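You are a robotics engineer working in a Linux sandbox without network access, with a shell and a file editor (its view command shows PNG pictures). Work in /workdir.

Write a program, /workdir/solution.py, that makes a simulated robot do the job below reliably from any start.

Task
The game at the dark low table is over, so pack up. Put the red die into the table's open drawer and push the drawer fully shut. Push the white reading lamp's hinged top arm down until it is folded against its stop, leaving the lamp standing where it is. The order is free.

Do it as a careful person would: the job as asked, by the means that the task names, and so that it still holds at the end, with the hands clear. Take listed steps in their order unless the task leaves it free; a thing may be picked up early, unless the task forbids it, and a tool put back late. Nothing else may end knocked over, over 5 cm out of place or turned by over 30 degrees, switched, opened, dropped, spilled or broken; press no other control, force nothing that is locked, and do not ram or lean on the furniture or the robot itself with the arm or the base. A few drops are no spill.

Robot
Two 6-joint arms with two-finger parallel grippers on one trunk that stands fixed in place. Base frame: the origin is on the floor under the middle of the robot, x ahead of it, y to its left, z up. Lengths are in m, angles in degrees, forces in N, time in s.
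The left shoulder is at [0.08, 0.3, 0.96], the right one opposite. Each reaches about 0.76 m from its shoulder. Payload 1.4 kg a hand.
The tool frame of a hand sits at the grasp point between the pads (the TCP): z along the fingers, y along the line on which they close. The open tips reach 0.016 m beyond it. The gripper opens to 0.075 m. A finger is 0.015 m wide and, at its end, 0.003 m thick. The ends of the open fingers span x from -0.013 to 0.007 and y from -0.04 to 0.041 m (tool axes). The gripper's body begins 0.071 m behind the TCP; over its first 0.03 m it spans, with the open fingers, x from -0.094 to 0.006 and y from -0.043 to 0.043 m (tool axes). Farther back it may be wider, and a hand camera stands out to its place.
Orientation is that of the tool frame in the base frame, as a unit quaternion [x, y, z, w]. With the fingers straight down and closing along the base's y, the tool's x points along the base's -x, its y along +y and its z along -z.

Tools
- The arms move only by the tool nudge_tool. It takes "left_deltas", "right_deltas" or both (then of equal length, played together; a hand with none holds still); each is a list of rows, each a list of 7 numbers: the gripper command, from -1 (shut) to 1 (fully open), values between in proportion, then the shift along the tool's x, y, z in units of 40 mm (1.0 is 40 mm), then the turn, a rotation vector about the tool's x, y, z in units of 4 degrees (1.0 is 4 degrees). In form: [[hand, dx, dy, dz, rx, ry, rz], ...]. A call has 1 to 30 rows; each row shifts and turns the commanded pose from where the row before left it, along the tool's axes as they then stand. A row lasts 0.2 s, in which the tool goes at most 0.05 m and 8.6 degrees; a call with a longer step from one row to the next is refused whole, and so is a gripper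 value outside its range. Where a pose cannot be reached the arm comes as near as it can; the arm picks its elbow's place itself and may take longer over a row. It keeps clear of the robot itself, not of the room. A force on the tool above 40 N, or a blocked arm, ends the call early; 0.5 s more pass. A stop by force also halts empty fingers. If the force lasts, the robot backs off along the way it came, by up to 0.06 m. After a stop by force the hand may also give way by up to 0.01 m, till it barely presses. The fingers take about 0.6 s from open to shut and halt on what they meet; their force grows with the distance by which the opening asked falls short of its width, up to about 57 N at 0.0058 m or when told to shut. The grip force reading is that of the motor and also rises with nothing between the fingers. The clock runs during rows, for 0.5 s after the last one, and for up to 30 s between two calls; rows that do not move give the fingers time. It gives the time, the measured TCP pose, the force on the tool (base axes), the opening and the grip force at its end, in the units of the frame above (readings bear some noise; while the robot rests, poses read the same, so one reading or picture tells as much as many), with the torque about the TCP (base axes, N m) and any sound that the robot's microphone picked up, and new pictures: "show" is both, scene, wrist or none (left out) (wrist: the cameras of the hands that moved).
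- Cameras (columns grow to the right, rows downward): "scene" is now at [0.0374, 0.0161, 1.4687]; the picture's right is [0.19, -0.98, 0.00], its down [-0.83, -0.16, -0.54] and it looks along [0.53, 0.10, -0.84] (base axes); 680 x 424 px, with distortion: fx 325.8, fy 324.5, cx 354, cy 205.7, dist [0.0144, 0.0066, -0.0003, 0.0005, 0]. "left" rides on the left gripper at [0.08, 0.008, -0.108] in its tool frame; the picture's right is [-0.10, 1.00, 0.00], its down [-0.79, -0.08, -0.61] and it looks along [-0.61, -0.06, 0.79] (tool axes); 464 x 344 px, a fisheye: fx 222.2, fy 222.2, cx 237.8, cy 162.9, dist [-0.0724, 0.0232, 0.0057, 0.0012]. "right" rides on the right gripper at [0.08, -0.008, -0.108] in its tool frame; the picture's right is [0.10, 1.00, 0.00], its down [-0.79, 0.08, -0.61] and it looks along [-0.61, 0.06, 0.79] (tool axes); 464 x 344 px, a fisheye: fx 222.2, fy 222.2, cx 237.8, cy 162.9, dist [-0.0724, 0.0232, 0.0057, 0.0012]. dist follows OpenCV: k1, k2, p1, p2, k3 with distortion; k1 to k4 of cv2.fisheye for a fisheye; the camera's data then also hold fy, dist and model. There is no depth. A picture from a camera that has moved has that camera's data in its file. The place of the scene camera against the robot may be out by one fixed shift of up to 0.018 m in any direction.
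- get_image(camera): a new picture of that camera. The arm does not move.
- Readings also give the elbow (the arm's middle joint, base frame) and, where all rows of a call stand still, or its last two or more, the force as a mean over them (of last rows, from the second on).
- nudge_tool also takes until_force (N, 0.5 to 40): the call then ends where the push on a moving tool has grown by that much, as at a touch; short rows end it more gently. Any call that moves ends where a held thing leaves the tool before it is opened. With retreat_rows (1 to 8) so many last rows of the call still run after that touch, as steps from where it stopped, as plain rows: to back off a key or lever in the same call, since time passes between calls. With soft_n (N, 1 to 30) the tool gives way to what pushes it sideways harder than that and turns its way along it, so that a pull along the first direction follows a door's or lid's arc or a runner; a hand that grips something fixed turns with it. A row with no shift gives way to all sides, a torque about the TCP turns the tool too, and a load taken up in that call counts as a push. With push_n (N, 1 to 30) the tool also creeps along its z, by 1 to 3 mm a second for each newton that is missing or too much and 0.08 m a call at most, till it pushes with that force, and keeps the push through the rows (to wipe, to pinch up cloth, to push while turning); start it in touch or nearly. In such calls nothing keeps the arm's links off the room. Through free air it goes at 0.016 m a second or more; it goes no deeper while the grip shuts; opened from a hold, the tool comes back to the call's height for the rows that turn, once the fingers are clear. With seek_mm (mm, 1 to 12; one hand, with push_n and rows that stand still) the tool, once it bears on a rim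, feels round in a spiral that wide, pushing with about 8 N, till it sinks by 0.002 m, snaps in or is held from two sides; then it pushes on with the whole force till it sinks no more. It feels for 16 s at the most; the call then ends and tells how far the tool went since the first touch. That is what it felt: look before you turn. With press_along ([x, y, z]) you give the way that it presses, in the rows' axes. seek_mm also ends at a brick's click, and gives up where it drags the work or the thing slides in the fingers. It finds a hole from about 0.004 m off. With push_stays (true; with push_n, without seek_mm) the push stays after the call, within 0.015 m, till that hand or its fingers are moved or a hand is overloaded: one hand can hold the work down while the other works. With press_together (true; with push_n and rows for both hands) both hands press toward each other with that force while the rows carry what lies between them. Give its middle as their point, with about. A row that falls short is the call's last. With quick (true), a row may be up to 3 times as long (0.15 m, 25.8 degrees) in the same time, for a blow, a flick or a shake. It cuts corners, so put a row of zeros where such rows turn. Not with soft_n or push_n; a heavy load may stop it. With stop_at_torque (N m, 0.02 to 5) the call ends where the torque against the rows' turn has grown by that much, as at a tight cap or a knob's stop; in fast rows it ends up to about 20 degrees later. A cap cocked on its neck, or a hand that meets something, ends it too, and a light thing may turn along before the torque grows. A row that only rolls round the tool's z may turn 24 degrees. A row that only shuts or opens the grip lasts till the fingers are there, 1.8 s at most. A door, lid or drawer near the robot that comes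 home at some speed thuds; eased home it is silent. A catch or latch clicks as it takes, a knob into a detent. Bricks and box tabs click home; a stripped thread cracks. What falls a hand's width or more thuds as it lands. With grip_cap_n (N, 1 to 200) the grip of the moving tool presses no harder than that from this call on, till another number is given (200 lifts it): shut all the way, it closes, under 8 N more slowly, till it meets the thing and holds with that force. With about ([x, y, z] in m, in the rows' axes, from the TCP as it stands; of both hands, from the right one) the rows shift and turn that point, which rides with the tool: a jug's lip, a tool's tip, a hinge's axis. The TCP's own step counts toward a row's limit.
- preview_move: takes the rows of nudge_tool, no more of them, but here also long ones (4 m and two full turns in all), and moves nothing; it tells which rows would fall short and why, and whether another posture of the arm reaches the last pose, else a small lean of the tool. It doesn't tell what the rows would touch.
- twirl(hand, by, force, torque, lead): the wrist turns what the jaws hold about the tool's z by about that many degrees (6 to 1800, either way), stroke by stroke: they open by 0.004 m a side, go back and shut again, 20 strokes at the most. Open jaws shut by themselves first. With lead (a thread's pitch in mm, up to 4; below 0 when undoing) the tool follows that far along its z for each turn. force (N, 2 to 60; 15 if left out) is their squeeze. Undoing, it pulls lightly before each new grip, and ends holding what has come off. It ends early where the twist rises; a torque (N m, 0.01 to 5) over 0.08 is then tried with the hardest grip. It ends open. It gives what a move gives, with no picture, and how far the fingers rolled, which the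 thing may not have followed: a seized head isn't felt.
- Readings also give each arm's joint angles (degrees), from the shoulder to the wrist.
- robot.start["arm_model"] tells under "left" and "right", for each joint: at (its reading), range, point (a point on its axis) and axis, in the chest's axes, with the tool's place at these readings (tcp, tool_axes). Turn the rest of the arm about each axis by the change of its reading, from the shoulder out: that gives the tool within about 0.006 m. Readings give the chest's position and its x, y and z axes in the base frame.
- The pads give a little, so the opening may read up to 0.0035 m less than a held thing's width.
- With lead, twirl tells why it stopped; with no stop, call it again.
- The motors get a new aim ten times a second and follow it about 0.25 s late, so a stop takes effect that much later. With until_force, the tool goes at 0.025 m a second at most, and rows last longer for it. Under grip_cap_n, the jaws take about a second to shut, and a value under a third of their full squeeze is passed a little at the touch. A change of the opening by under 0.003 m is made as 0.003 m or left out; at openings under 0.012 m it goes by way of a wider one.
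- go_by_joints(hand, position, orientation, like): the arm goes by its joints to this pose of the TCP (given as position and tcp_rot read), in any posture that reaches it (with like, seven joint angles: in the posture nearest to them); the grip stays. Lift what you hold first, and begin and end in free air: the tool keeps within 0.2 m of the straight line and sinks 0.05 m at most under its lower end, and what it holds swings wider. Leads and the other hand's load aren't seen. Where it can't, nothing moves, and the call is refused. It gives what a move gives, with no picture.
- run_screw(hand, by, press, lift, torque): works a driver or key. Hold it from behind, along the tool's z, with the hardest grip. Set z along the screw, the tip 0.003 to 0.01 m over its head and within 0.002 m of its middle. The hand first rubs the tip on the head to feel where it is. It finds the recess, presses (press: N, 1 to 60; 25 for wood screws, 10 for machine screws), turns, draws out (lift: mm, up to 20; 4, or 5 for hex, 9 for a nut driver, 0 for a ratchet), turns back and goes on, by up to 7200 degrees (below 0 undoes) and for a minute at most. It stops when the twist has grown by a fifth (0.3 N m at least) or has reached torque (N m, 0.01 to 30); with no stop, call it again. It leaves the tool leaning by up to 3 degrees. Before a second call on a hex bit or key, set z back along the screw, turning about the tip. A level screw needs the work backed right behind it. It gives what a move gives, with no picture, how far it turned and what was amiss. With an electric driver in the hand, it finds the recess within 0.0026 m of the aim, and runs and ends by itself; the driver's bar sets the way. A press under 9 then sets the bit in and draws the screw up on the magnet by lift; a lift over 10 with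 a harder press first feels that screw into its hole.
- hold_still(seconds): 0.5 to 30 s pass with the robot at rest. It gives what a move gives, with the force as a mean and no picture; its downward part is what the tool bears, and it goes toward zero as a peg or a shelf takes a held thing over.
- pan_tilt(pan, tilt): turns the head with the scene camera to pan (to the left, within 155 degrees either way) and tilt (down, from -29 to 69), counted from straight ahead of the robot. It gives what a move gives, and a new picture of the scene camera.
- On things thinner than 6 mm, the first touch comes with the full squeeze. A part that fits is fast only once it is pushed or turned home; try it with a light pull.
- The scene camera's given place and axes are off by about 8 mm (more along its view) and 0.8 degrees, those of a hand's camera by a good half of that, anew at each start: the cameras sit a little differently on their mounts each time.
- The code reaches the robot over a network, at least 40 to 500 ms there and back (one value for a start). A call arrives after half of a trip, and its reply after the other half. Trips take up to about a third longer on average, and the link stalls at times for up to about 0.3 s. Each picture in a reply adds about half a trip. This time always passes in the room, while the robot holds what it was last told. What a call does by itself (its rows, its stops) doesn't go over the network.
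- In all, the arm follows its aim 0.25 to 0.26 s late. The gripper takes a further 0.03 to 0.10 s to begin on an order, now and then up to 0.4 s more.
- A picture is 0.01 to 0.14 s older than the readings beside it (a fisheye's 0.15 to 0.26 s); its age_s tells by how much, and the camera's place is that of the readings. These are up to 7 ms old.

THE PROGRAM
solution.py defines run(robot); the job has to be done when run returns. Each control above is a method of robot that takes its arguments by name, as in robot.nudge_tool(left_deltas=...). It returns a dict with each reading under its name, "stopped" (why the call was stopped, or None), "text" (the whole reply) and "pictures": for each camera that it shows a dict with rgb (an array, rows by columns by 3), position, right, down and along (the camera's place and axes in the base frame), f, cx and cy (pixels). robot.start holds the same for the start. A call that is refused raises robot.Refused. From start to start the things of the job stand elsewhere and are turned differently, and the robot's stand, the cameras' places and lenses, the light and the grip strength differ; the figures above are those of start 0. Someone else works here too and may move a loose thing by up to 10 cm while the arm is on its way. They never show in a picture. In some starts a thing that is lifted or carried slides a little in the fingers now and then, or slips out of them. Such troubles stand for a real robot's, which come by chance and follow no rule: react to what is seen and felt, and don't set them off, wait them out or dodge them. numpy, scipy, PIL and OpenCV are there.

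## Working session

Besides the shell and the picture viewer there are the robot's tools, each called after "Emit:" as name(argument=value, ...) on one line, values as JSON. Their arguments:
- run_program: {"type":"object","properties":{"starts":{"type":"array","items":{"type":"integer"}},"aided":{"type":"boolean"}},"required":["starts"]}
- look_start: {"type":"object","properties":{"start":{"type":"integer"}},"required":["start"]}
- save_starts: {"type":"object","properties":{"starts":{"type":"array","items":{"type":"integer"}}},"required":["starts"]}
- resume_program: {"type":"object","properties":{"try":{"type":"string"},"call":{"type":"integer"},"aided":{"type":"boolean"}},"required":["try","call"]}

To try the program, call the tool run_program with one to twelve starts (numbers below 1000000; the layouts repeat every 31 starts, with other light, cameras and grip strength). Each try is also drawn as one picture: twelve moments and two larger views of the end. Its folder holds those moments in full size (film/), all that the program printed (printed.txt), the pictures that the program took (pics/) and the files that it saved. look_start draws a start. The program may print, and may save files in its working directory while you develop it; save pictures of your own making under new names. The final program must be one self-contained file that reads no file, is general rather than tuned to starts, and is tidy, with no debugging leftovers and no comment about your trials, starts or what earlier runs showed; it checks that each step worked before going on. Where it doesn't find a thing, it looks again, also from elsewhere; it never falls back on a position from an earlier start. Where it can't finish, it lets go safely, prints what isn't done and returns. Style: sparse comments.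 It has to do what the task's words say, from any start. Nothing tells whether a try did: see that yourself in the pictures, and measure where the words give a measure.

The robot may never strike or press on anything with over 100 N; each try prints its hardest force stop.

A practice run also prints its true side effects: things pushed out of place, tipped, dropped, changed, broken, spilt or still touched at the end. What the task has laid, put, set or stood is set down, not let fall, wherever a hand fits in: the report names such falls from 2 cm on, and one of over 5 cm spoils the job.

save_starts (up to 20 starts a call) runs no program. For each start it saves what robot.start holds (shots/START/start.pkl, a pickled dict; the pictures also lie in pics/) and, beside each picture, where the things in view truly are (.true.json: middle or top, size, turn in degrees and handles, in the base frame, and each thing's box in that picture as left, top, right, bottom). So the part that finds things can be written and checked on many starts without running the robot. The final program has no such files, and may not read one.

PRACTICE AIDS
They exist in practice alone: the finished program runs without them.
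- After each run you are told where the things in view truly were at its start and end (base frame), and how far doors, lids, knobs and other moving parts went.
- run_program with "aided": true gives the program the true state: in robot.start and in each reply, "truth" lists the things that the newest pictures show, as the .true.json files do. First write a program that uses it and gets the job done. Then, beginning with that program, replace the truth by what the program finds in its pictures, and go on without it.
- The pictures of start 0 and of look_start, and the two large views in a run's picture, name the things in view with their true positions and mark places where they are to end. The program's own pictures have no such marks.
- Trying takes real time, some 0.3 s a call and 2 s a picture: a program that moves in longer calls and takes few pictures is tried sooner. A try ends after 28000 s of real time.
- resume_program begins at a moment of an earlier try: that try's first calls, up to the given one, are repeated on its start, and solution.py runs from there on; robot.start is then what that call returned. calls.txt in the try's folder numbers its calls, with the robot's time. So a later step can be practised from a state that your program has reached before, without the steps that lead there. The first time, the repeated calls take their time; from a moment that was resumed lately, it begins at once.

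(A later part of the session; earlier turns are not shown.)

```bash
cd /workdir/dev && cat p2a.py p2b.py
```

```text
# ---- Fitting the outlines of solids to a picture

def motion(shift=(0, 0, 0), turn=(0, 0, 0)):
    matrix = np.eye(4)
    matrix[:3, :3], matrix[:3, 3] = cv2.Rodrigues(np.array(turn, float))[0], shift
    return matrix


def moved(matrix, points):
    return points @ matrix[:3, :3].T + matrix[:3, 3]


def rounded(low, high, radius=0.0, bevel=0.0):
    """Points on a box whose upright edges are rounded by radius and whose other edges by bevel."""
    low, high = np.array(low), np.array(high)
    around, up = grid(np.linspace(0, np.pi / 2, 5), np.linspace(0, np.pi / 2, 3)).T
    wide = radius - bevel + bevel * np.cos(up)
    corner = np.c_[wide * np.cos(around), wide * np.sin(around), bevel * np.sin(up)]
    corner += (high - low) / 2 - [radius, radius, bevel]
    return (low + high) / 2 + (grid([-1, 1], [-1, 1], [-1, 1])[:, None] * corner).reshape(-1, 3)


class Solid:
    """A convex part of a thing. tint is how its colour differs from what lies behind it, if that is known."""

    def __init__(self, frame, corners, layer, tint=(0, 0, 0)):
        self.frame, self.layer, self.tint = frame, layer, np.array(tint, float)
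        hull = ConvexHull(corners)
        self.planes = hull.equations
        self.faces = np.c_[np.arange(len(hull.simplices)).repeat(3), hull.neighbors.ravel()]
        ends = corners[hull.simplices[:, [[1, 2], [2, 0], [0, 1]]]]
        normals = np.cross(ends[:, 0, 1] - ends[:, 0, 0], ends[:, 1, 1] - ends[:, 1, 0])
        backward = (normals * self.planes[:, :3]).sum(1) < 0
        ends[backward] = ends[backward, :, ::-1]
        self.ends = ends.reshape(-1, 2, 3)

    def outline(self, eye, step):
        """Points of the outline, about step radians apart as seen from eye, and its direction there."""
        facing = self.planes @ np.r_[eye, 1] > 0
        ends = self.ends[facing[self.faces[:, 0]] & ~facing[self.faces[:, 1]]]
        ways = np.repeat(ends[:, 1] - ends[:, 0], 60, 0) / 60
        points = np.repeat(ends[:, 0], 60, 0) + ways * np.tile(np.arange(60) + 0.5, len(ends))[:, None]
        seen = np.linalg.norm(np.cross(ways, points - eye), axis=1) / ((points - eye) ** 2).sum(1)
        taken = np.diff(np.cumsum(seen) // step, prepend=0) > 0
        return points[taken], ways[taken] / np.linalg.norm(ways[taken], axis=1, keepdims=True)

    def hides(self, eye, points, depth):
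        height = self.planes @ np.r_[eye, 1] - 0.0005
        fall = (eye - points) @ self.planes[:, :3].T
        crossing = height / np.where(fall == 0, 1e-12, fall)
        return np.where(fall >= 0, crossing, 0).max(1) < np.where(fall < 0, crossing, depth).min(1)


def hidden(frames, points, screens, depth=np.inf):
    """Which sight lines to these points in the camera's frame meet a solid within depth times their length."""
    covered = np.zeros(len(points), bool)
    for solid in screens:
        back = np.linalg.inv(frames[solid.frame])
        covered |= solid.hides(back[:3, 3], moved(back, points), depth)
    return covered


class View:
    """A picture. A scene is a dict of the things' places and of how the camera is off from its readings."""

    def __init__(self, picture, arm=None):
        self.picture, self.rgb, self.slopes = picture, np.float32(picture["rgb"]), {}
        camera = motion(picture["position"])
        camera[:3, :3] = np.transpose([picture["right"], picture["down"], picture["along"]])
        self.to_camera = np.linalg.inv(camera)
        self.hand, self.gap = motion(arm.tcp if arm else picture["position"]), arm and arm.width
        if arm:
            self.hand[:3, :3] = arm.axes

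    def frames(self, scene):
        """Each thing's frame in the camera's."""
        s = defaultdict(float, scene)
        mount = motion([s["mount_x"], s["mount_y"], s["mount_z"]]) @ self.to_camera
        centre = self.hand[:3, 3]
        base = mount @ motion(centre, [s["sway_x"], s["sway_y"], s["sway_z"]]) @ motion(-centre)
        table = base @ motion([s["x"], s["y"], s["z"]], s["yaw"] * UP)
        lamp = table @ motion([s["lamp_x"], s["lamp_y"], 0], s["lamp_turn"] * UP)
        gap = self.gap or 0
        return {"base": base, "table": table, "lamp": lamp, "hand": mount @ self.hand,
                "drawer": table @ motion([DRAWER_FACE - s["out"], 0, 0]),
                "head": lamp @ motion(PIVOT * UP, [0, -s["angle"], 0]),
                "die": table @ motion([s["die_x"], s["die_y"], s["die_z"]], s["die_turn"] * UP),
                "finger": mount @ self.hand @ motion([0, gap / 2, 0]),
                "other finger": mount @ self.hand @ motion([0, -gap / 2, 0])}

    def pixels(self, points):
        """Pixels of points in the camera's frame; those behind it land outside the picture."""
        p, k = self.picture, self.picture["dist"]
        x, y, z = np.moveaxis(points, -1, 0)
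        if p["model"] == "fisheye":
            off = np.hypot(x, y) + 1e-12
            t = np.minimum(np.arctan2(off, z), 1.6)
            scale = t * np.polyval([*k[::-1], 1], t * t) / off
            x, y = x * scale, y * scale
        else:
            x, y = np.array([x, y]) / np.maximum(z, 1e-3)
            rr = np.minimum(x * x + y * y, 4)
            scale = np.polyval([k[4], k[1], k[0], 1], rr)
            x, y = (x * scale + 2 * k[2] * x * y + k[3] * (rr + 2 * x * x),
                    y * scale + k[2] * (rr + 2 * y * y) + 2 * k[3] * x * y)
        return np.stack([p["f"] * x + p["cx"], p["fy"] * y + p["cy"]], -1)

    def within(self, pixels):
        inside = ((pixels > 3) & (pixels < np.array(self.rgb.shape[1::-1]) - 4)).all(-1)
        if self.picture["model"] == "fisheye":
            inside &= np.linalg.norm(pixels - [self.picture["cx"], self.picture["cy"]], axis=-1) < 195
        return inside

    def sample(self, image, pixels):
        return cv2.remap(image, np.float32(pixels), None, cv2.INTER_LINEAR)

    def edginess(self, blur, pixels, normals, tints):
        """From 0 to 1, how well the picture's edges at pixels (tries by points) suit the outline."""
        if blur not in self.slopes:
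            soft = cv2.GaussianBlur(self.rgb, (0, 0), blur)
            slopes = np.gradient(soft, axis=(1, 0))
            steepest = cv2.dilate(np.linalg.norm(slopes, axis=(0, 3)), np.ones((2 * round(2 * blur) + 1,) * 2))
            scale = cv2.GaussianBlur(steepest + (0.04 * soft.mean(2) + 1.5) / blur, (0, 0), blur)
            self.slopes[blur] = [np.float32(slope / scale[..., None]) for slope in slopes]
        inward = -sum(self.sample(self.slopes[blur][i], pixels) * normals[:, i, None] for i in (0, 1))
        return np.where(tints.any(1), np.maximum((inward * tints).sum(-1), 0), np.linalg.norm(inward, axis=-1))

    def outline(self, scene, solids, screens, step):
        """The visible outline: its points by solid, its outward normals in the picture, and the tints."""
        frames = self.frames(scene)
        parts, normals, tints = [], [], []
        for solid in solids:
            points, ways = solid.outline(np.linalg.inv(frames[solid.frame])[:3, 3], step / self.picture["f"])
            seen = moved(frames[solid.frame], points)
            pixels = self.pixels(seen)
            others = [other for other in solids + screens if other is not solid and other.layer >= solid.layer]
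            keep = self.within(pixels) & ~hidden(frames, seen, others)
            along = (self.pixels(moved(frames[solid.frame], points + 1e-4 * ways)) - pixels)[keep]
            parts.append((solid.frame, points[keep]))
            normals.append(along[:, ::-1] * [-1, 1] / np.linalg.norm(along, axis=1, keepdims=True))
            tints.append(np.tile(solid.tint, (keep.sum(), 1)))
        return parts, np.vstack(normals), np.vstack(tints)

    def trace(self, scene, parts):
        frames = self.frames(scene)
        return self.pixels(np.vstack([moved(frames[name], points) for name, points in parts]))

    def linear(self, scene, spread, parts):
        """The outline's pixels, and how they move as each unknown changes by its spread."""
        pixels = self.trace(scene, parts)
        changed = [self.trace({**scene, key: scene.get(key, 0) + 0.01 * size}, parts) for key, size in spread.items()]
        return pixels, (np.array(changed) - pixels) / 0.01

    def match(self, scene, solids, screens=(), blur=1.0):
        """How well the outline lies on edges, from 0 to 1."""
        parts, normals, tints = self.outline(scene, solids, list(screens), 3)
        if len(normals) < 4:
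            return 0.0
        return self.edginess(blur, self.trace(scene, parts)[None], normals, tints).mean()

    def fit(self, scene, spread, solids, screens=(), step=4, blurs=(8, 5, 3, 0)):
        """The likeliest scene, where spread tells by how much each unknown may differ from the given one."""
        def scene_at(state):
            return {**scene, **{key: scene.get(key, 0) + x * spread[key] for key, x in zip(spread, state)}}

        def prepare(state):
            parts, normals, tints = self.outline(scene_at(state), solids, list(screens), step)
            if len(normals) < 6:
                raise Trouble("it is not in view")
            return *self.linear(scene_at(state), spread, parts), normals, tints

        def search(blur):
            state, reach = np.zeros(len(spread)), 100
            while blur:
                pixels, rates, normals, tints = prepare(state)
                across = (rates * normals).sum(-1) / reach
                scatter = np.linalg.inv(0.7 * np.eye(len(state)) + across @ across.T / len(normals))
                crowd = np.vstack([state, rng.multivariate_normal(state, scatter, 1500)])
                for _ in range(7):
                    edges = self.edginess(blur, pixels + np.tensordot(crowd - state, rates, 1), normals, tints)
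                    best = crowd[np.argsort(0.4 * (crowd ** 2).sum(1) - edges.sum(1))[:50]]
                    crowd = np.vstack([best, rng.choice(best, 300) + 0.6 * np.subtract(*rng.choice(best, (2, 300)))])
                state, reach, blur = best[0], 0.7 * blur, blur // 1.5
            return state

        def polish(state):
            for blur in (1.0, 1.0):
                pixels, rates, normals, tints = prepare(state)
                across, start = (rates * normals).sum(-1), state
                offsets = np.linspace(-2, 2, 17)[:, None] * blur
                for _ in range(6):
                    now = (state - start) @ across
                    edges = self.edginess(blur, pixels + (now + offsets)[..., None] * normals, normals, tints)
                    pull = edges ** 4 * np.exp(-0.3 * (offsets / blur) ** 2) + 1e-9
                    miss = (pull * offsets).sum(0) / pull.sum(0)
                    weight = pull.max(0) ** 0.5 / (0.5 * blur ** 2 + miss ** 2)
                    normal = (across * weight) @ across.T + np.eye(len(state))
                    state = state + np.linalg.solve(normal, (across * weight) @ miss - state)
            return 0.4 * state @ state - edges[8].sum(), scene_at(state)

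        rng = np.random.default_rng(0)
        return cheapest([polish(search(blur)) for blur in blurs])[0]


# ---- Finding the things

BRIGHT, DARK = (0.45, 0.62, 0.64), (-0.64, -0.7, -0.3)
LAMP = [Solid("lamp", rounded([-.085, -.06, TOP], [.0407, .06, .7755], .018, .005), 2, BRIGHT),
        Solid("lamp", rounded([.0107, -.0117, .77], [.0146, .0117, 1.0485], .003), 2, BRIGHT),
        Solid("head", rounded([-.1985, -.0173, -.0052], [0, .0173, .0052], .006, .003), 2, BRIGHT),
        Solid("head", rounded([-.0066, -.0066, -.0164], [.0066, .0066, .0164], .0066)[:, [0, 2, 1]], 2, BRIGHT)]
TABLE = [Solid("table", rounded([-.0035, -.235, .7297], [.756, .235, TOP]), 1),
         Solid("table", rounded([-.0035, -.235, .7297], [-.003, .235, TOP]), 1.5, DARK)]
DRAWER = [Solid("drawer", rounded([-.001, -.184, .661], [.0106, .184, .7214]), 0, DARK),
          Solid("drawer", rounded([.01, -.144, .663], [.28, .144, .7156]), -1)]
CUBE = [Solid("die", rounded([-DIE / 2] * 3, [DIE / 2] * 3, .002, .002), 2)]
FINGER = [np.array([(.005, 0, .0154), (.005, .0033, .0154), (-.003, 0, .0154), (-.003, .001, .0154), (.005, 0, -.06),
                    (.005, .0212, -.06), (-.06, 0, -.06), (-.06, .001, -.06)]),
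          np.array([(.005, 0, -.003), (.005, .0016, -.003), (0, 0, -.003), (.005, .02, -.036), (.005, .0283, -.06),
                    (.005, 0, -.06), (0, 0, -.06)])]
FINGERS = [Solid(frame, part * [1, side, 1], 3) for frame, side in (("finger", 1), ("other finger", -1))
           for part in FINGER]
PALM = [Solid("hand", rounded([-.1, -.08, -.2], [.012, .08, -.058]), 4)]
HAND = FINGERS + PALM

# Colours: blur, shade and the shade's spread.
WOOD = 1.5, (-0.71, 0.55, 0.3), (0.3, 0.2, 0.2)
PLASTIC = 1.0, (0.62, 0.06, 0.13), (0.3, 0.25, 0.25)
CORK = 1.5, (0.36, 0.33, 0.49), (0.25, 0.15, 0.15)
FAR_RED = 1.2, (0.2, 1.0, 0.14), (0.35, 0.25, 0.15)
NEAR_RED = 2.5, (-0.25, 1.2, 0.11), (0.5, 0.35, 0.18)

# By how much the unknowns may be off.
MOUNT = {"mount_x": 0.003, "mount_y": 0.003, "mount_z": 0.007}
FROM_HEAD = {"x": 0.02, "y": 0.02, "z": 0.01, "yaw": 0.025, "sway_x": 0.012, "sway_y": 0.012}
FROM_HAND = {"x": 0.012, "y": 0.012, "z": 0.007, "sway_x": 0.05, "sway_y": 0.05, "sway_z": 0.05}
LAMP_LOOSE = {"lamp_x": 0.012, "lamp_y": 0.012, "lamp_turn": 0.1, "angle": 0.09}
LAMP_TIGHT = {"lamp_x": 0.004, "lamp_y": 0.004, "lamp_turn": 0.025, "angle": 0.025}


def likeness(view, blur, shade, spread):
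    """Shades are logarithms of brightness, of red over green and of green over blue, relative to the room's grey."""
    logs = np.log(cv2.GaussianBlur(view.rgb, (0, 0), blur) + 2)
    grey = np.median(logs[(np.ptp(logs, axis=2) < 0.4) & (logs.min(2) > 3.2)], 0)
    shades = (logs - grey) @ [[1, 1, 0], [0, -1, 1], [0, 0, -1]]
    return np.float32(np.exp(-0.5 * (((shades - shade) / spread) ** 2).sum(-1)))


def from_above(view, colour, scene, xs, ys, z):
    pixels = view.pixels(moved(view.frames(scene)["table"], grid(xs, ys, [z]))).reshape(len(xs), len(ys), 2)
    return view.sample(likeness(view, *colour), pixels) * view.within(pixels)


def find_oblong(view, colour, scene, xs, ys, z, half, rim):
    """Middle and turn of the level oblong that has most of this colour in it and least around it."""
    plan, cell = from_above(view, colour, scene, xs, ys, z), xs[1] - xs[0]
    reach = int((np.hypot(*half) + rim) / cell)
    span = np.arange(-reach, reach + 1) * cell
    options = []
    for turn in radians(np.arange(0, 180, 3)):
        beyond = (abs(grid(span, span) @ turn_z(turn)[:2, :2]) - half).max(1)
        inside, around = beyond < 0, (beyond >= 0) & (beyond < rim)
        kernel = (inside / inside.sum() - 0.6 * around / around.sum()).reshape(len(span), -1)
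        scores = cv2.filter2D(plan, -1, kernel, borderType=cv2.BORDER_CONSTANT)
        i, j = np.unravel_index(scores.argmax(), scores.shape)
        options.append((-scores.max(), np.array([xs[i], ys[j]]), turn))
    return cheapest(options)


def find_table(view):
    """The dark top, with its front toward the robot."""
    middle, yaw = find_oblong(view, WOOD, {}, np.arange(-.2, 1.6, .01), np.arange(-1.2, 1.2, .01), TOP,
                              (0.38, 0.235), 0.05)
    yaw -= np.pi * (turn_z(yaw)[:2, 0] @ middle < 0)
    x, y = middle - 0.377 * turn_z(yaw)[:2, 0]
    return {"x": x, "y": y, "yaw": yaw}


def find_drawer(view, scene):
    """How clearly the front shows where it shows best, clear of the top's shadow, and how far out that is."""
    return max((view.match({**scene, "out": out}, DRAWER, TABLE), out) for out in np.arange(0.06, 0.24, 0.002))


def find_lamp(view, scene):
    """The white base on the top, then the turn and the angle at which the head stands over it."""
    middle, side = find_oblong(view, PLASTIC, scene, np.arange(0, .756, .005), np.arange(-.235, .235, .005), 0.772,
                               (0.063, 0.06), 0.02)
    guesses = []
    for quarter, aside, angle in radians(grid([0, 90, 180, 270], [-8, 0, 8], np.arange(-18, 88, 4))):
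        turn = (side + quarter + aside + np.pi) % (2 * np.pi) - np.pi
        x, y = middle + 0.022 * turn_z(turn)[:2, 0]
        guesses.append({**scene, "lamp_x": x, "lamp_y": y, "lamp_turn": turn, "angle": angle})
    return view.fit(max(guesses, key=lambda guess: view.match(guess, LAMP, blur=3)), LAMP_LOOSE, LAMP)


def find_die(view, colour, scene, spots):
    """The spot with a red patch of the die's size on it, or None."""
    frames, red = view.frames(scene), likeness(view, *colour)
    seen = moved(frames["table"], spots)
    pixels, size = view.pixels(seen)[:, None], view.picture["f"] * DIE / np.linalg.norm(seen, axis=1)
    ring = size[:, None, None] * turn_z(radians(np.arange(0, 360, 30)))[:, :2, 0]
    score = view.sample(red, pixels + 0.25 * ring).mean(1) - np.quantile(view.sample(red, pixels + 1.2 * ring), .7, 1)
    score *= view.within(pixels[:, 0]) & ~hidden(frames, seen, TABLE + LAMP + DRAWER[:1], 1)
    return spots[score.argmax()] if score.max() > 0.3 else None


def die_spots(out):
    """Wherever the die may lie on the top or in the drawer."""
    top = grid(np.arange(0, .756, .005), np.arange(-.232, .235, .004), [TOP + DIE / 2])
    drawer = grid(np.arange(.038, .3, .004) - out, np.arange(-.128, .13, .004), [DRAWER_FLOOR + DIE / 2])
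    return np.vstack([top, drawer])


class Eyes:
    """seen is the scene as the head's camera has it. The hands' cameras tell where the table is for the arms."""

    def __init__(self, robot):
        self.robot, self.mounts = robot, {}
        self.seen = self.table = self.lamp = self.die = self.drawer_shows = None

    def head_view(self):
        return View(self.robot.get_image(camera="scene")["pictures"]["scene"])

    def hand_view(self, arm):
        table, lamp = self.table, self.lamp
        scene = {"x": table.origin[0], "y": table.origin[1], "yaw": table.yaw, "out": table.out,
                 "lamp_x": lamp.place[0], "lamp_y": lamp.place[1], "lamp_turn": lamp.turn, "angle": lamp.angle}
        return View(arm.picture(), arm), {**scene, **self.mounts[arm]}

    def see_mount(self, arm):
        """Learn from the fingers in its picture how the camera sits on the hand."""
        self.mounts[arm] = View(arm.picture(), arm).fit({}, MOUNT, FINGERS, PALM, 3, (5, 3, 0))

    def survey(self):
        for pan, tilt in ((0, 46), (-35, 40), (35, 40), (0, 55), (-70, 46), (70, 46)):
            guess = find_table(View(self.robot.pan_tilt(pan=pan, tilt=tilt)["pictures"]["scene"]))
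            x, y, _ = Table(**guess, out=0).world(np.array([0.12, 0, 0]))
            self.robot.pan_tilt(pan=float(np.clip(np.degrees(np.arctan2(y, x)), -90, 90)), tilt=tilt)
            view = self.head_view()
            try:
                seen = view.fit(find_table(view), FROM_HEAD, TABLE)
                seen = find_lamp(view, {**seen, "out": find_drawer(view, seen)[1]})
                seen = view.fit(seen, {**FROM_HEAD, **LAMP_LOOSE, "out": 0.015}, LAMP + TABLE + DRAWER)
            except Trouble:
                continue
            self.drawer_shows = view.match(seen, DRAWER, TABLE)
            if view.match(seen, TABLE, LAMP) > 0.4 and view.match(seen, LAMP) > 0.55 and self.drawer_shows > 0.35:
                self.seen, self.table = seen, Table(seen["x"], seen["y"], seen["yaw"], seen["out"])
                self.lamp = Lamp(self.table, seen)
                return
        raise Trouble("the table with the lamp is not to be seen")

    def see_lamp(self):
        view = self.head_view()
        seen = view.fit({**self.seen, "angle": min(self.lamp.angle, FOLDED)}, LAMP_LOOSE, LAMP)
        if view.match(seen, LAMP) < 0.55:
            seen = find_lamp(view, self.seen)
        if view.match(seen, LAMP) < 0.55:
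            raise Trouble("the lamp is not to be seen")
        self.seen, self.lamp = seen, Lamp(self.table, seen)

    def sight_lamp(self, arm, reach):
        view, scene = self.hand_view(arm)
        scene = view.fit(scene, {**FROM_HAND, **LAMP_TIGHT}, LAMP + TABLE + DRAWER, HAND)
        lamp, sighted = self.lamp, Lamp(Table(scene["x"], scene["y"], scene["yaw"], 0), scene)
        shift = (sighted.pivot - lamp.pivot)[:2]
        if view.match(scene, LAMP, HAND) < 0.4 or np.linalg.norm(shift) > reach:
            raise Trouble("the lamp is not where it was")
        self.table.origin[:2] += shift
        lamp.place[2], lamp.turn, lamp.angle = PIVOT + scene["z"], sighted.turn, sighted.angle

    def sight_table(self, arm):
        view, scene = self.hand_view(arm)
        scene = view.fit(scene, FROM_HAND, TABLE + DRAWER + LAMP, HAND)
        if view.match(scene, TABLE + DRAWER, LAMP + HAND) < 0.4:
            raise Trouble("the table is not clear to see")
        self.table.origin[:2] = scene["x"], scene["y"]
        return view, scene

    def see_die(self):
        self.die = find_die(self.head_view(), FAR_RED, self.seen, die_spots(self.table.out))

    def sight_die(self, arm, reach):
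        """Find the die within reach of where it was and fit a cube to it, its pips left out."""
        view, scene = self.hand_view(arm)
        around = np.arange(-reach, reach + 1e-6, 0.003)
        spot = find_die(view, NEAR_RED, scene, self.die + grid(around, around, [-.006, 0, .006]))
        if spot is None:
            raise Trouble("the die is not where it was")
        plain = cv2.GaussianBlur(view.rgb, (0, 0), 0.6)
        view.rgb = cv2.morphologyEx(plain, cv2.MORPH_OPEN, cv2.getStructuringElement(cv2.MORPH_ELLIPSE, (7, 7)))
        size = min(reach / 3, 0.008)
        x, y, z = spot if reach > 0.01 else self.die
        spread = {"die_x": size, "die_y": size, "die_z": size / 2, "die_turn": 0.25}
        fits = [view.fit({**scene, "die_x": x, "die_y": y, "die_z": self.die[2], "die_turn": turn},
                         spread, CUBE, HAND, 2, (3, 2)) for turn in radians([0, 30, 60])]
        best = max(fits, key=lambda fit: view.match(fit, CUBE, HAND))
        self.die = np.array([best["die_x"], best["die_y"], best["die_z"]])
        return self.table.world(self.die), self.table.yaw + best["die_turn"]

    def see_drawer(self):
        """Where the front does not show, the place at which it was last felt counts."""
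        shows, out = find_drawer(self.head_view(), self.seen)
        if shows > 0.85 * self.drawer_shows:
            self.table.out = out

    def free_side(self):
        """The side of the drawer away from the coaster that lies in it."""
        xs, ys = np.linspace(0.06 - self.table.out, 0.01, 15), np.arange(-0.12, 0.121, 0.005)
        return -1 if (from_above(self.head_view(), CORK, self.seen, xs, ys, DRAWER_FLOOR) * ys).sum() > 0 else 1
```

```bash
cd /workdir/dev && cat p3.py
```

```text
# ---- Plans

HOLD_AT, HALFWAY, BEYOND = 0.176, radians(60), radians(4)
CARRY, BRINK = 0.018, 0.025
FEET = np.r_[np.arange(0.04, -0.06, -0.01), np.arange(-0.06, -0.3, -0.02)]
ON_DIE = np.array([-0.002, 0.0, 0.008])
# Views for a hand's camera in the table's frame: near, highest and lowest point, and slant.
ON_DRAWER = [(-.03, 0, .835), (.2, 0, TOP), (-.1, 0, .66)], 0.0
INTO_DRAWER = [(-.1, 0, .78), (.12, 0, .68), (-.08, 0, .7)], radians(68)
OVER_TOP = [[(.1, y, .9), (.4, y, TOP), (.05, y, TOP)] for y in (0.1, -0.15)]


def plan_fold(arms, lamp, end):
    """The arm, its heading, where the head lies in its fingers, and their tilt at each angle of the head."""
    angles = np.linspace(lamp.angle, end, 12)
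    tilts = radians(np.arange(25.0, 93.0))
    angle, tilt = grid(angles, tilts).T
    points = np.array([lamp.on_head(HOLD_AT, a) for a in angles]).repeat(len(tilts), 0)
    options = []
    for arm in arms:
        for aside, shallow in grid(radians([0, -4, 4, -8, 8, -12, 12, -17, 17, -22, 22]), [0, 0.004]):
            axes = tool_axes(lamp.yaw + aside, tilt)
            hold = np.array([0, 0, 0.008 + shallow])
            q = inverse(arm.name, points - axes @ hold, axes)
            before = inverse(arm.name, points - axes @ hold - 0.05 * axes[:, :, 2], axes)
            good = (tilt > angle - radians(22)) & workable(arm.name, q, 0.035, 0.03) & (joint_room(before) > 0.03)
            cost = tilt + 1.2 * np.maximum(radians(24) - q[:, 2], 0) + 0.5 * abs(q[:, 4])
            cost += 5 * np.maximum(0.12 - joint_room(q), 0)
            cost = np.where(good, cost, np.inf).reshape(len(angles), -1)
            total = 2.5 * abs(aside) + 30 * shallow + cost[-1].min() + 0.4 * cost.min(1).mean()
            options.append((total, arm, lamp.yaw + aside, hold, angles, tilts[cost.argmin(1)]))
    return cheapest(options)


def fold_loads(lamp, angle, torque):
    """Forces at the grip with this torque about the hinge, from those that aim into the base to flatter ones."""
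    grip = HOLD_AT * np.array([np.cos(angle), -np.sin(angle)])
    lines = np.c_[FEET, 0 * FEET + TOP - PIVOT] - grip
    ahead, up = lines.T * torque / (grip[1] * lines[:, 0] - grip[0] * lines[:, 1])
    return (np.c_[-ahead, 0 * up, up] @ turn_z(lamp.yaw).T)[(-20 < up) & (up < 0)]


def plan_view(arm, heading, near, highest, lowest, boxes, slant=0.0):
    """A posture close to near whose picture spans from highest to lowest, seen at a slant from straight down."""
    aside, back, high, tilt = grid(radians(np.arange(-45, 46, 15)), np.arange(-.05, .25, .03),
                                   np.arange(0, .2, .025), radians(np.arange(0, 65, 5))).T
    axes = tool_axes(heading + aside, tilt)
    tcp = near - back[:, None] * turn_z(heading + aside)[:, :, 0] + high[:, None] * UP
    q = inverse(arm.name, tcp, axes)
    good = workable(arm.name, q, OPENING, 0.08) & (clearance(arm.name, q, OPENING, boxes) > 0.045)
    sights = np.array([highest, lowest])[:, None] - tcp - axes @ CAMERA
    upper, lower = np.arctan2((sights * turn_z(heading + aside)[:, :, 0]).sum(-1), -sights[..., 2])
    cost = 0.6 * abs(upper - slant) + 0.5 * abs(aside) + np.linalg.norm(tcp - near, axis=1)
    cost += 3 * np.maximum(tilt - lower, 0) + 3 * np.maximum(upper - tilt - radians(45), 0)
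    cost[~good] = np.inf
    return cost.min(), arm, q[cost.argmin()]


def plan_lamp_view(arm, lamp, boxes):
    base = lamp.on_head(0.09, 0) + (TOP - PIVOT) * UP
    return plan_view(arm, lamp.yaw, lamp.on_head(HOLD_AT, lamp.angle), lamp.on_head(0.1, lamp.angle), base, boxes)


def plan_pick(arm, die, boxes, turn=None):
    """How the hand stands over the die: square to its faces if their turn is known and there is room."""
    toward = np.arctan2(die[1] - 0.3 * SIDE[arm.name], die[0] - 0.06)
    aside, tilt = grid(radians(np.arange(-90, 91, 10)), radians(np.arange(0, 50, 4))).T
    axes = tool_axes(toward + aside, tilt)
    cost = abs(tilt - radians(8)) + 0.1 * abs(aside)
    if turn is not None:
        cost += 0.25 * np.sin(2 * (toward + aside - turn)) ** 2
    for rise in (0.0, 0.03, 0.07):
        q = inverse(arm.name, die + rise * UP - axes @ ON_DIE, axes)
        room = clearance(arm.name, q, 0.05, boxes)
        cost += 15 * np.maximum(0.03 - room, 0)
        cost[~workable(arm.name, q, 0.05, 0.15) | (room < 0.004)] = np.inf
    return cost.min(), axes[cost.argmin()]


def plan_place(arm, table, side, boxes):
    """Where in the drawer the die goes, and how the hand stands for it."""
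    x, y, aside, tilt, roll = grid(np.arange(-.06, -.02, .006), side * np.array([.015, .04, .07]),
                                   radians(np.arange(-60, 61, 15)), radians(np.arange(25, 61, 5)),
                                   radians(np.arange(-45, 46, 15))).T
    axes = tool_axes(table.yaw + aside, tilt, roll)
    spots = table.world(np.c_[x, y, 0 * x + DRAWER_FLOOR + DIE / 2])
    cost = 0.1 * abs(aside) + 0.3 * abs(roll) + 3 * abs(abs(y) - 0.055)
    room = np.full(len(x), 0.016)
    brink = table.world(np.c_[0 * x + BRINK, y, 0 * x + TOP + DIE / 2 + CARRY])
    for stage in [spots + rise * UP for rise in (0.0, 0.04, 0.08, 0.11)] + [brink]:
        q = inverse(arm.name, stage - axes @ ON_DIE, axes)
        good = (joint_room(q) > 0.12) & (room > 0)
        good[good] = workable(arm.name, q[good], 0.03)
        room[good] = np.minimum(room[good], clearance(arm.name, q[good], 0.03, boxes))
        room[~good] = 0
    cost = np.where(room > 0, cost + 60 * (0.016 - room), np.inf)
    return cost.min(), spots[cost.argmin()], axes[cost.argmin()]


def push_pose(table, x, y, aside, roll, first, last):
    """The hand with its fingers' end at x before the drawer; it levels out to get under the table's edge."""
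    tilt = first + (last - first) * np.clip((x + 0.09) / (DRAWER_FACE + 0.09), 0, 1)
    axes = tool_axes(table.yaw + aside, tilt, roll)
    return table.world(np.stack(np.broadcast_arrays(x, y, 0.683), -1)) - axes @ TIP, axes


def plan_push(arms, table, boxes):
    """The arm and the way to hold it that is stiffest against the drawer and clear of the table."""
    choices = grid([-.1, -.05, 0, .05, .1], radians(np.arange(-45, 46, 15)), radians([-100, -80, 80, 100]),
                   radians([20, 30, 40, 50, 60, 75]), radians([55, 62, 68, 75, 82]))
    options = []
    for arm in arms:
        ways, room, lag = choices, np.full(len(choices), 0.012), np.zeros(len(choices))
        for x in np.linspace(DRAWER_FACE + 0.004, DRAWER_FACE - table.out - 0.035, 6):
            tcp, axes = push_pose(table, x, *ways.T)
            q = inverse(arm.name, tcp, axes)
            good = joint_room(q) > 0.15
            good[good] = workable(arm.name, q[good], 0)
            ways, q = ways[good], q[good]
            room = np.minimum(room[good], clearance(arm.name, q, 0, boxes, 6))
            pushed = q + give(arm.name, q, 12 * table.axes[:, 0])
            lag = np.maximum(lag[good], np.linalg.norm(forward(arm.name, pushed)[0] - tcp[good], axis=1))
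            lag[~workable(arm.name, pushed, 0, 0)] += 0.05
        y, aside, _, first, last = ways.T
        cost = 0.004 * abs(aside) + 0.003 * abs(last - first) + 0.01 * abs(y) + 0.3 * lag - room
        options += [(c, arm, way) for c, way in zip(np.where(room > 0, cost, np.inf), ways)]
    return cheapest(options)


def plan_relay(arm, arms, table, boxes):
    """A place on the top that both hands reach."""
    spots = table.world(grid([0.04, 0.08], [0.03, 0.08, 0.13], [TOP + DIE / 2]))
    spot = cheapest([(sum(plan_pick(a, s, boxes)[0] for a in arms), s) for s in spots])[0]
    return spot, plan_pick(arm, spot, boxes)[1]


def plan_carry(arm, table, goal, axes, boxes):
    """Level steps to goal, straight or by way of the table's front."""
    turn = Rotation.from_matrix(axes @ arm.axes.T).as_rotvec()
    _, y, z = table.local(arm.tcp)
    options = []
    for detour, via in enumerate([(arm.tcp + goal) / 2, table.world(np.array([table.local(goal)[0], y, z]))]):
        tcps = np.vstack([between(arm.tcp, via, 0.05)[1:], between(via, goal, 0.05)[1:]])
        for hurry in (1, 0.5, 2):
            share = np.linspace(0, 1, len(tcps) + 1)[1:, None] ** hurry
            frames = Rotation.from_rotvec(share * turn).as_matrix() @ arm.axes
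            q = inverse(arm.name, tcps, frames)
            room = min(clearance(arm.name, q, DIE, boxes).min(), 0.03)
            if workable(arm.name, q, DIE, 0.03).all() and room > 0:
                options.append((0.003 * detour + 0.001 * (hurry != 1) - room, tcps, frames))
    return cheapest(options)
```

```bash
cd /workdir/dev && cat p4.py
```

```text
# ---- The job

class Job(Eyes):
    def __init__(self, robot):
        super().__init__(robot)
        self.arms = [Arm(robot, name) for name in SIDE]
        self.busy = self.sighted = None
        self.hinge, self.pushed_from = 0.5, -np.inf
        self.over_drawer = self.home = False

    def prepare(self):
        for arm in self.arms:
            arm.stow()
            self.see_mount(arm)
        self.survey()

    def room(self):
        return self.table.boxes() + self.table.drawer_boxes() + self.lamp.boxes()

    def go(self, arm, goal, gap):
        if self.busy is not arm:
            self.withdraw()
        self.busy, arm.gap = arm, gap
        arm.travel(goal, self.room())

    def look(self, arms, points, slant=0.0):
        points = self.table.world(np.array(points))
        arm, posture = cheapest(plan_view(a, self.table.yaw, *points, self.room(), slant) for a in arms)
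        self.go(arm, posture, OPENING)
        return self.sight_table(arm)

    def withdraw(self):
        """Let go, draw the fingers back and put the arm to rest."""
        arm = self.busy
        if arm is None:
            return
        if arm.gap == 0 and arm.width > 0.008:
            arm.move(arm.tcp, arm.axes, 0.01)
            arm.grip(min(arm.width + 0.025, OPENING))
        ways = [arm.tcp + 0.05 * d / np.linalg.norm(d) for d in (-arm.axes[:, 2], UP - arm.axes[:, 2], UP)]
        q = inverse(arm.name, np.array(ways), arm.axes)
        room = np.minimum(clearance(arm.name, q, arm.gap, self.room()), 0.04) - [0, 0.005, 0.01]
        room[~workable(arm.name, q, arm.gap, 0.02)] = -1
        if room.max() > 0:
            arm.move(arm.aim[0] + ways[room.argmax()] - arm.tcp)
        arm.travel(arm.rest_posture(), self.room())
        self.busy = None
        arm.restate()

    def lamp_folded(self):
        """The head is on its stop when a firm push has brought it no farther."""
        self.see_lamp()
        folded = FOLDED - radians(3) < self.lamp.angle < self.pushed_from + radians(1.2)
        if folded:
            self.pushed_from = np.inf
        return folded

    def fold_lamp(self):
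        """Hold the head by its sides and push it down: halfway, or from there on to its stop."""
        lamp, start = self.lamp, self.lamp.angle
        end = HALFWAY if start < HALFWAY - radians(15) else FOLDED
        lamp.angle = min(lamp.angle, end - radians(1))
        arm = plan_fold(self.arms, lamp, end)[0]
        if self.sighted is not arm:
            self.go(*cheapest([plan_lamp_view(arm, lamp, self.room())]), OPENING)
            self.sight_lamp(arm, 0.06)
            lamp.angle = min(lamp.angle, end - radians(1))
        _, heading, hold, angles, tilts = plan_fold([arm], lamp, end)

        def pose(angle):
            axes = tool_axes(heading, np.interp(angle, angles, tilts))
            return lamp.on_head(HOLD_AT, angle) - axes @ hold, axes

        self.sighted = None
        tcp, axes = pose(lamp.angle)
        self.go(arm, inverse(arm.name, tcp - 0.05 * axes[:, 2], axes)[0], OPENING)
        arm.settle(tcp - 0.05 * axes[:, 2], axes, 0.005)
        self.sight_lamp(arm, 0.025)
        arm.settle(*pose(lamp.angle))
        arm.grip(0, 18 if end < FOLDED else 30)
        if not 0.028 < arm.width < 0.044:
            raise Trouble("the fingers missed the lamp's head")
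        self.sighted, self.pushed_from = arm, start
        self.turn_head(arm, pose, hold, end + BEYOND * (end == FOLDED))
        arm.move(arm.tcp, arm.axes, 0.012)
        arm.grip(OPENING)

    def turn_head(self, arm, pose, hold, end):
        """Lead the head along its arc. The force aims at the base, so that the lamp stays standing."""
        lamp = self.lamp
        lead = lamp.angle_of(arm.tcp + arm.axes @ hold) - lamp.angle
        first = goal = lamp.angle
        torque = sliding = 0.7 * self.hinge
        for _ in range(60):
            now = lamp.angle_of(arm.tcp + arm.axes @ hold) - lead
            lamp.angle = min(now, FOLDED)
            torque = np.clip(torque + 3 * (goal - now), 0.2, 3.0)
            if now > goal - radians(1) > first:
                sliding = self.hinge = torque
            if now > end or torque >= 3.0 or (now > FOLDED - radians(5) and torque > sliding + 0.9):
                break
            goal = now + np.clip(end + radians(1) - now, radians(2), radians(4))
            loads = fold_loads(lamp, min(goal + lead, FOLDED), torque)
            aims = [loaded(arm.name, *pose(goal + lead), load) for load in loads]
            lags = np.array([np.linalg.norm(aim[0] - arm.tcp) for aim in aims])
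            if not aims or lags.min() > MOST_LAG + 0.006:
                break
            arm.move(*aims[np.maximum(lags, MOST_LAG).argmin()], 0.01)

    def die_inside(self):
        self.see_die()
        for points, slant in [INTO_DRAWER, ON_DRAWER] + [(points, 0.0) for points in OVER_TOP]:
            if self.die is None:
                with suppress(Trouble):
                    view, scene = self.look(self.arms, points, slant)
                    self.die = find_die(view, FAR_RED, scene, die_spots(self.table.out))
        self.withdraw()
        if self.die is not None:
            return self.die[2] < TOP
        if not self.over_drawer:
            raise Trouble("the die is not to be seen")
        print("The die left the fingers in the drawer, but it is out of sight there.")
        return True

    def put_die(self):
        """Take the die to the drawer, or to where the other hand can take it on."""
        table, lamp = self.table, self.lamp.boxes()
        side = self.free_side()
        picks = {arm: plan_pick(arm, table.world(self.die), lamp)[0] for arm in self.arms}
        costs = {arm: picks[arm] + plan_place(arm, table, side, self.room())[0] for arm in self.arms}
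        direct = np.isfinite(min(costs.values()))
        arm = cheapest((costs[a] if direct else picks[a], a) for a in self.arms)[0]
        if direct:
            self.look([arm], *ON_DRAWER)
            spot, axes = cheapest([plan_place(arm, table, side, self.room())])
        else:
            spot, axes = plan_relay(arm, self.arms, table, lamp)
        self.pick(arm)
        taken = arm.tcp + arm.axes @ ON_DIE, arm.axes
        try:
            self.carry(arm, spot, axes, taken[0][2])
        except Trouble:
            if self.holds(arm):
                self.carry(arm, *taken, taken[0][2])
            raise

    def pick(self, arm):
        self.over_drawer = False
        die, turn = self.table.world(self.die), None
        for _ in range(2):
            axes = plan_pick(arm, die, self.lamp.boxes(), turn)[1]
            above = die + 0.07 * UP - axes @ ON_DIE
            self.go(arm, inverse(arm.name, above, axes)[0], 0.05)
            arm.settle(above, axes, 0.004)
            die, turn = self.sight_die(arm, 0.036)
        arm.settle(die + 0.03 * UP - axes @ ON_DIE, axes, 0.004)
        spot = self.sight_die(arm, 0.009)[0] - axes @ ON_DIE
        for rise in (0.02, 0.014, 0.014):
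            arm.settle(spot + rise * UP, axes)
            arm.sink(spot, axes)
            miss = (self.sight_die(arm, 0.009)[0] - arm.tcp - arm.axes @ ON_DIE) * [1, 1, 0]
            if np.linalg.norm(miss) < 0.005:
                break
            spot = spot + miss
        arm.grip(0)

    def holds(self, arm):
        return arm.gap == 0 and 0.011 < arm.width < 0.025

    def carry(self, arm, spot, axes, level):
        """Take the die, which lay at this level, low over the top to spot and set it down there."""
        def check():
            if not self.holds(arm):
                raise Trouble("the die is not in the fingers")

        check()
        arm.settle(np.r_[arm.tcp[:2], level + CARRY - (arm.axes @ ON_DIE)[2]], arm.axes, 0.004)
        x, y, z = self.table.local(spot)
        edge = self.table.world(np.array([max(x, BRINK), y, level + CARRY])) - axes @ ON_DIE
        for tcp, frame in zip(*plan_carry(arm, self.table, edge, axes, self.lamp.boxes())):
            check()
            arm.correct(tcp, frame, 0.015)
        check()
        self.over_drawer = z < TOP
        arm.settle(np.r_[(spot - axes @ ON_DIE)[:2], edge[2]], axes, 0.004)
        check()
        arm.sink(spot - axes @ ON_DIE, axes)
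        arm.grip(0.035)
        arm.correct(arm.tcp + 0.04 * UP, axes)

    def drawer_shut(self):
        self.see_drawer()
        return self.home and self.table.out < 0.02

    def shut_drawer(self):
        """Push on the drawer's front with the shut fingers until more force takes it no farther."""
        table, self.home = self.table, False
        arm, way = plan_push(self.arms, table, table.boxes() + self.lamp.boxes())
        ahead = table.axes[:, 0]
        goal = DRAWER_FACE - table.out - 0.035
        tcp, axes = push_pose(table, goal, *way)
        self.go(arm, inverse(arm.name, tcp, axes)[0], 0)
        arm.settle(tcp, axes, 0.003)
        bias, force, sliding, still = arm.aim[0] - tcp, 0.0, 0.0, 0
        bias -= ahead * (bias @ ahead)
        for _ in range(60):
            now = table.local(arm.tcp + arm.axes @ TIP)[0]
            table.out = np.clip(DRAWER_FACE - now, 0, table.out)
            bias = np.clip(bias + 0.5 * (push_pose(table, now, *way)[0] - arm.tcp), -0.025, 0.025)
            force = np.clip(force + 180 * (goal - now), 0, 45)
            still = still + 1 if goal - now > 0.007 else 0
            sliding = sliding if still else force
            self.home = now > DRAWER_FACE - 0.02 and still > 1
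            if self.home and force > sliding + 10 or now > DRAWER_FACE + 0.035 or arm.force @ ahead < -30:
                break
            goal = now + 0.01
            aim = loaded(arm.name, *push_pose(table, goal, *way), force * ahead)
            if np.linalg.norm(aim[0] + bias - arm.tcp) > MOST_LAG:
                break
            arm.move(aim[0] + bias, aim[1], 0.008)
        arm.move(*push_pose(table, now - 0.03, *way), 0.012)

    def keep_at(self, step, done, attempts):
        """Repeat a step until, with the arms out of the way, its work is seen to be done."""
        for left in range(attempts, -1, -1):
            try:
                self.withdraw()
                if done():
                    return True
                if left:
                    step()
            except (Trouble, self.robot.Refused) as trouble:
                print("Interrupted:", trouble)
        return False


def run(robot):
    job = Job(robot)
    try:
        job.prepare()
    except (Trouble, robot.Refused) as trouble:
        print("Nothing is done:", trouble)
        return
    job.keep_at(job.fold_lamp, job.lamp_folded, 6)
    inside = job.keep_at(job.put_die, job.die_inside, 7)
    shut = inside and job.keep_at(job.shut_drawer, job.drawer_shut, 3)
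    folded = job.keep_at(job.fold_lamp, job.lamp_folded, 1)
    undone = [task for task, done in (("fold the lamp", folded), ("put the die into the drawer", inside),
                                      ("shut the drawer", shut)) if not done]
    print("Not done: " + "; ".join(undone) if undone else "Done.")
```

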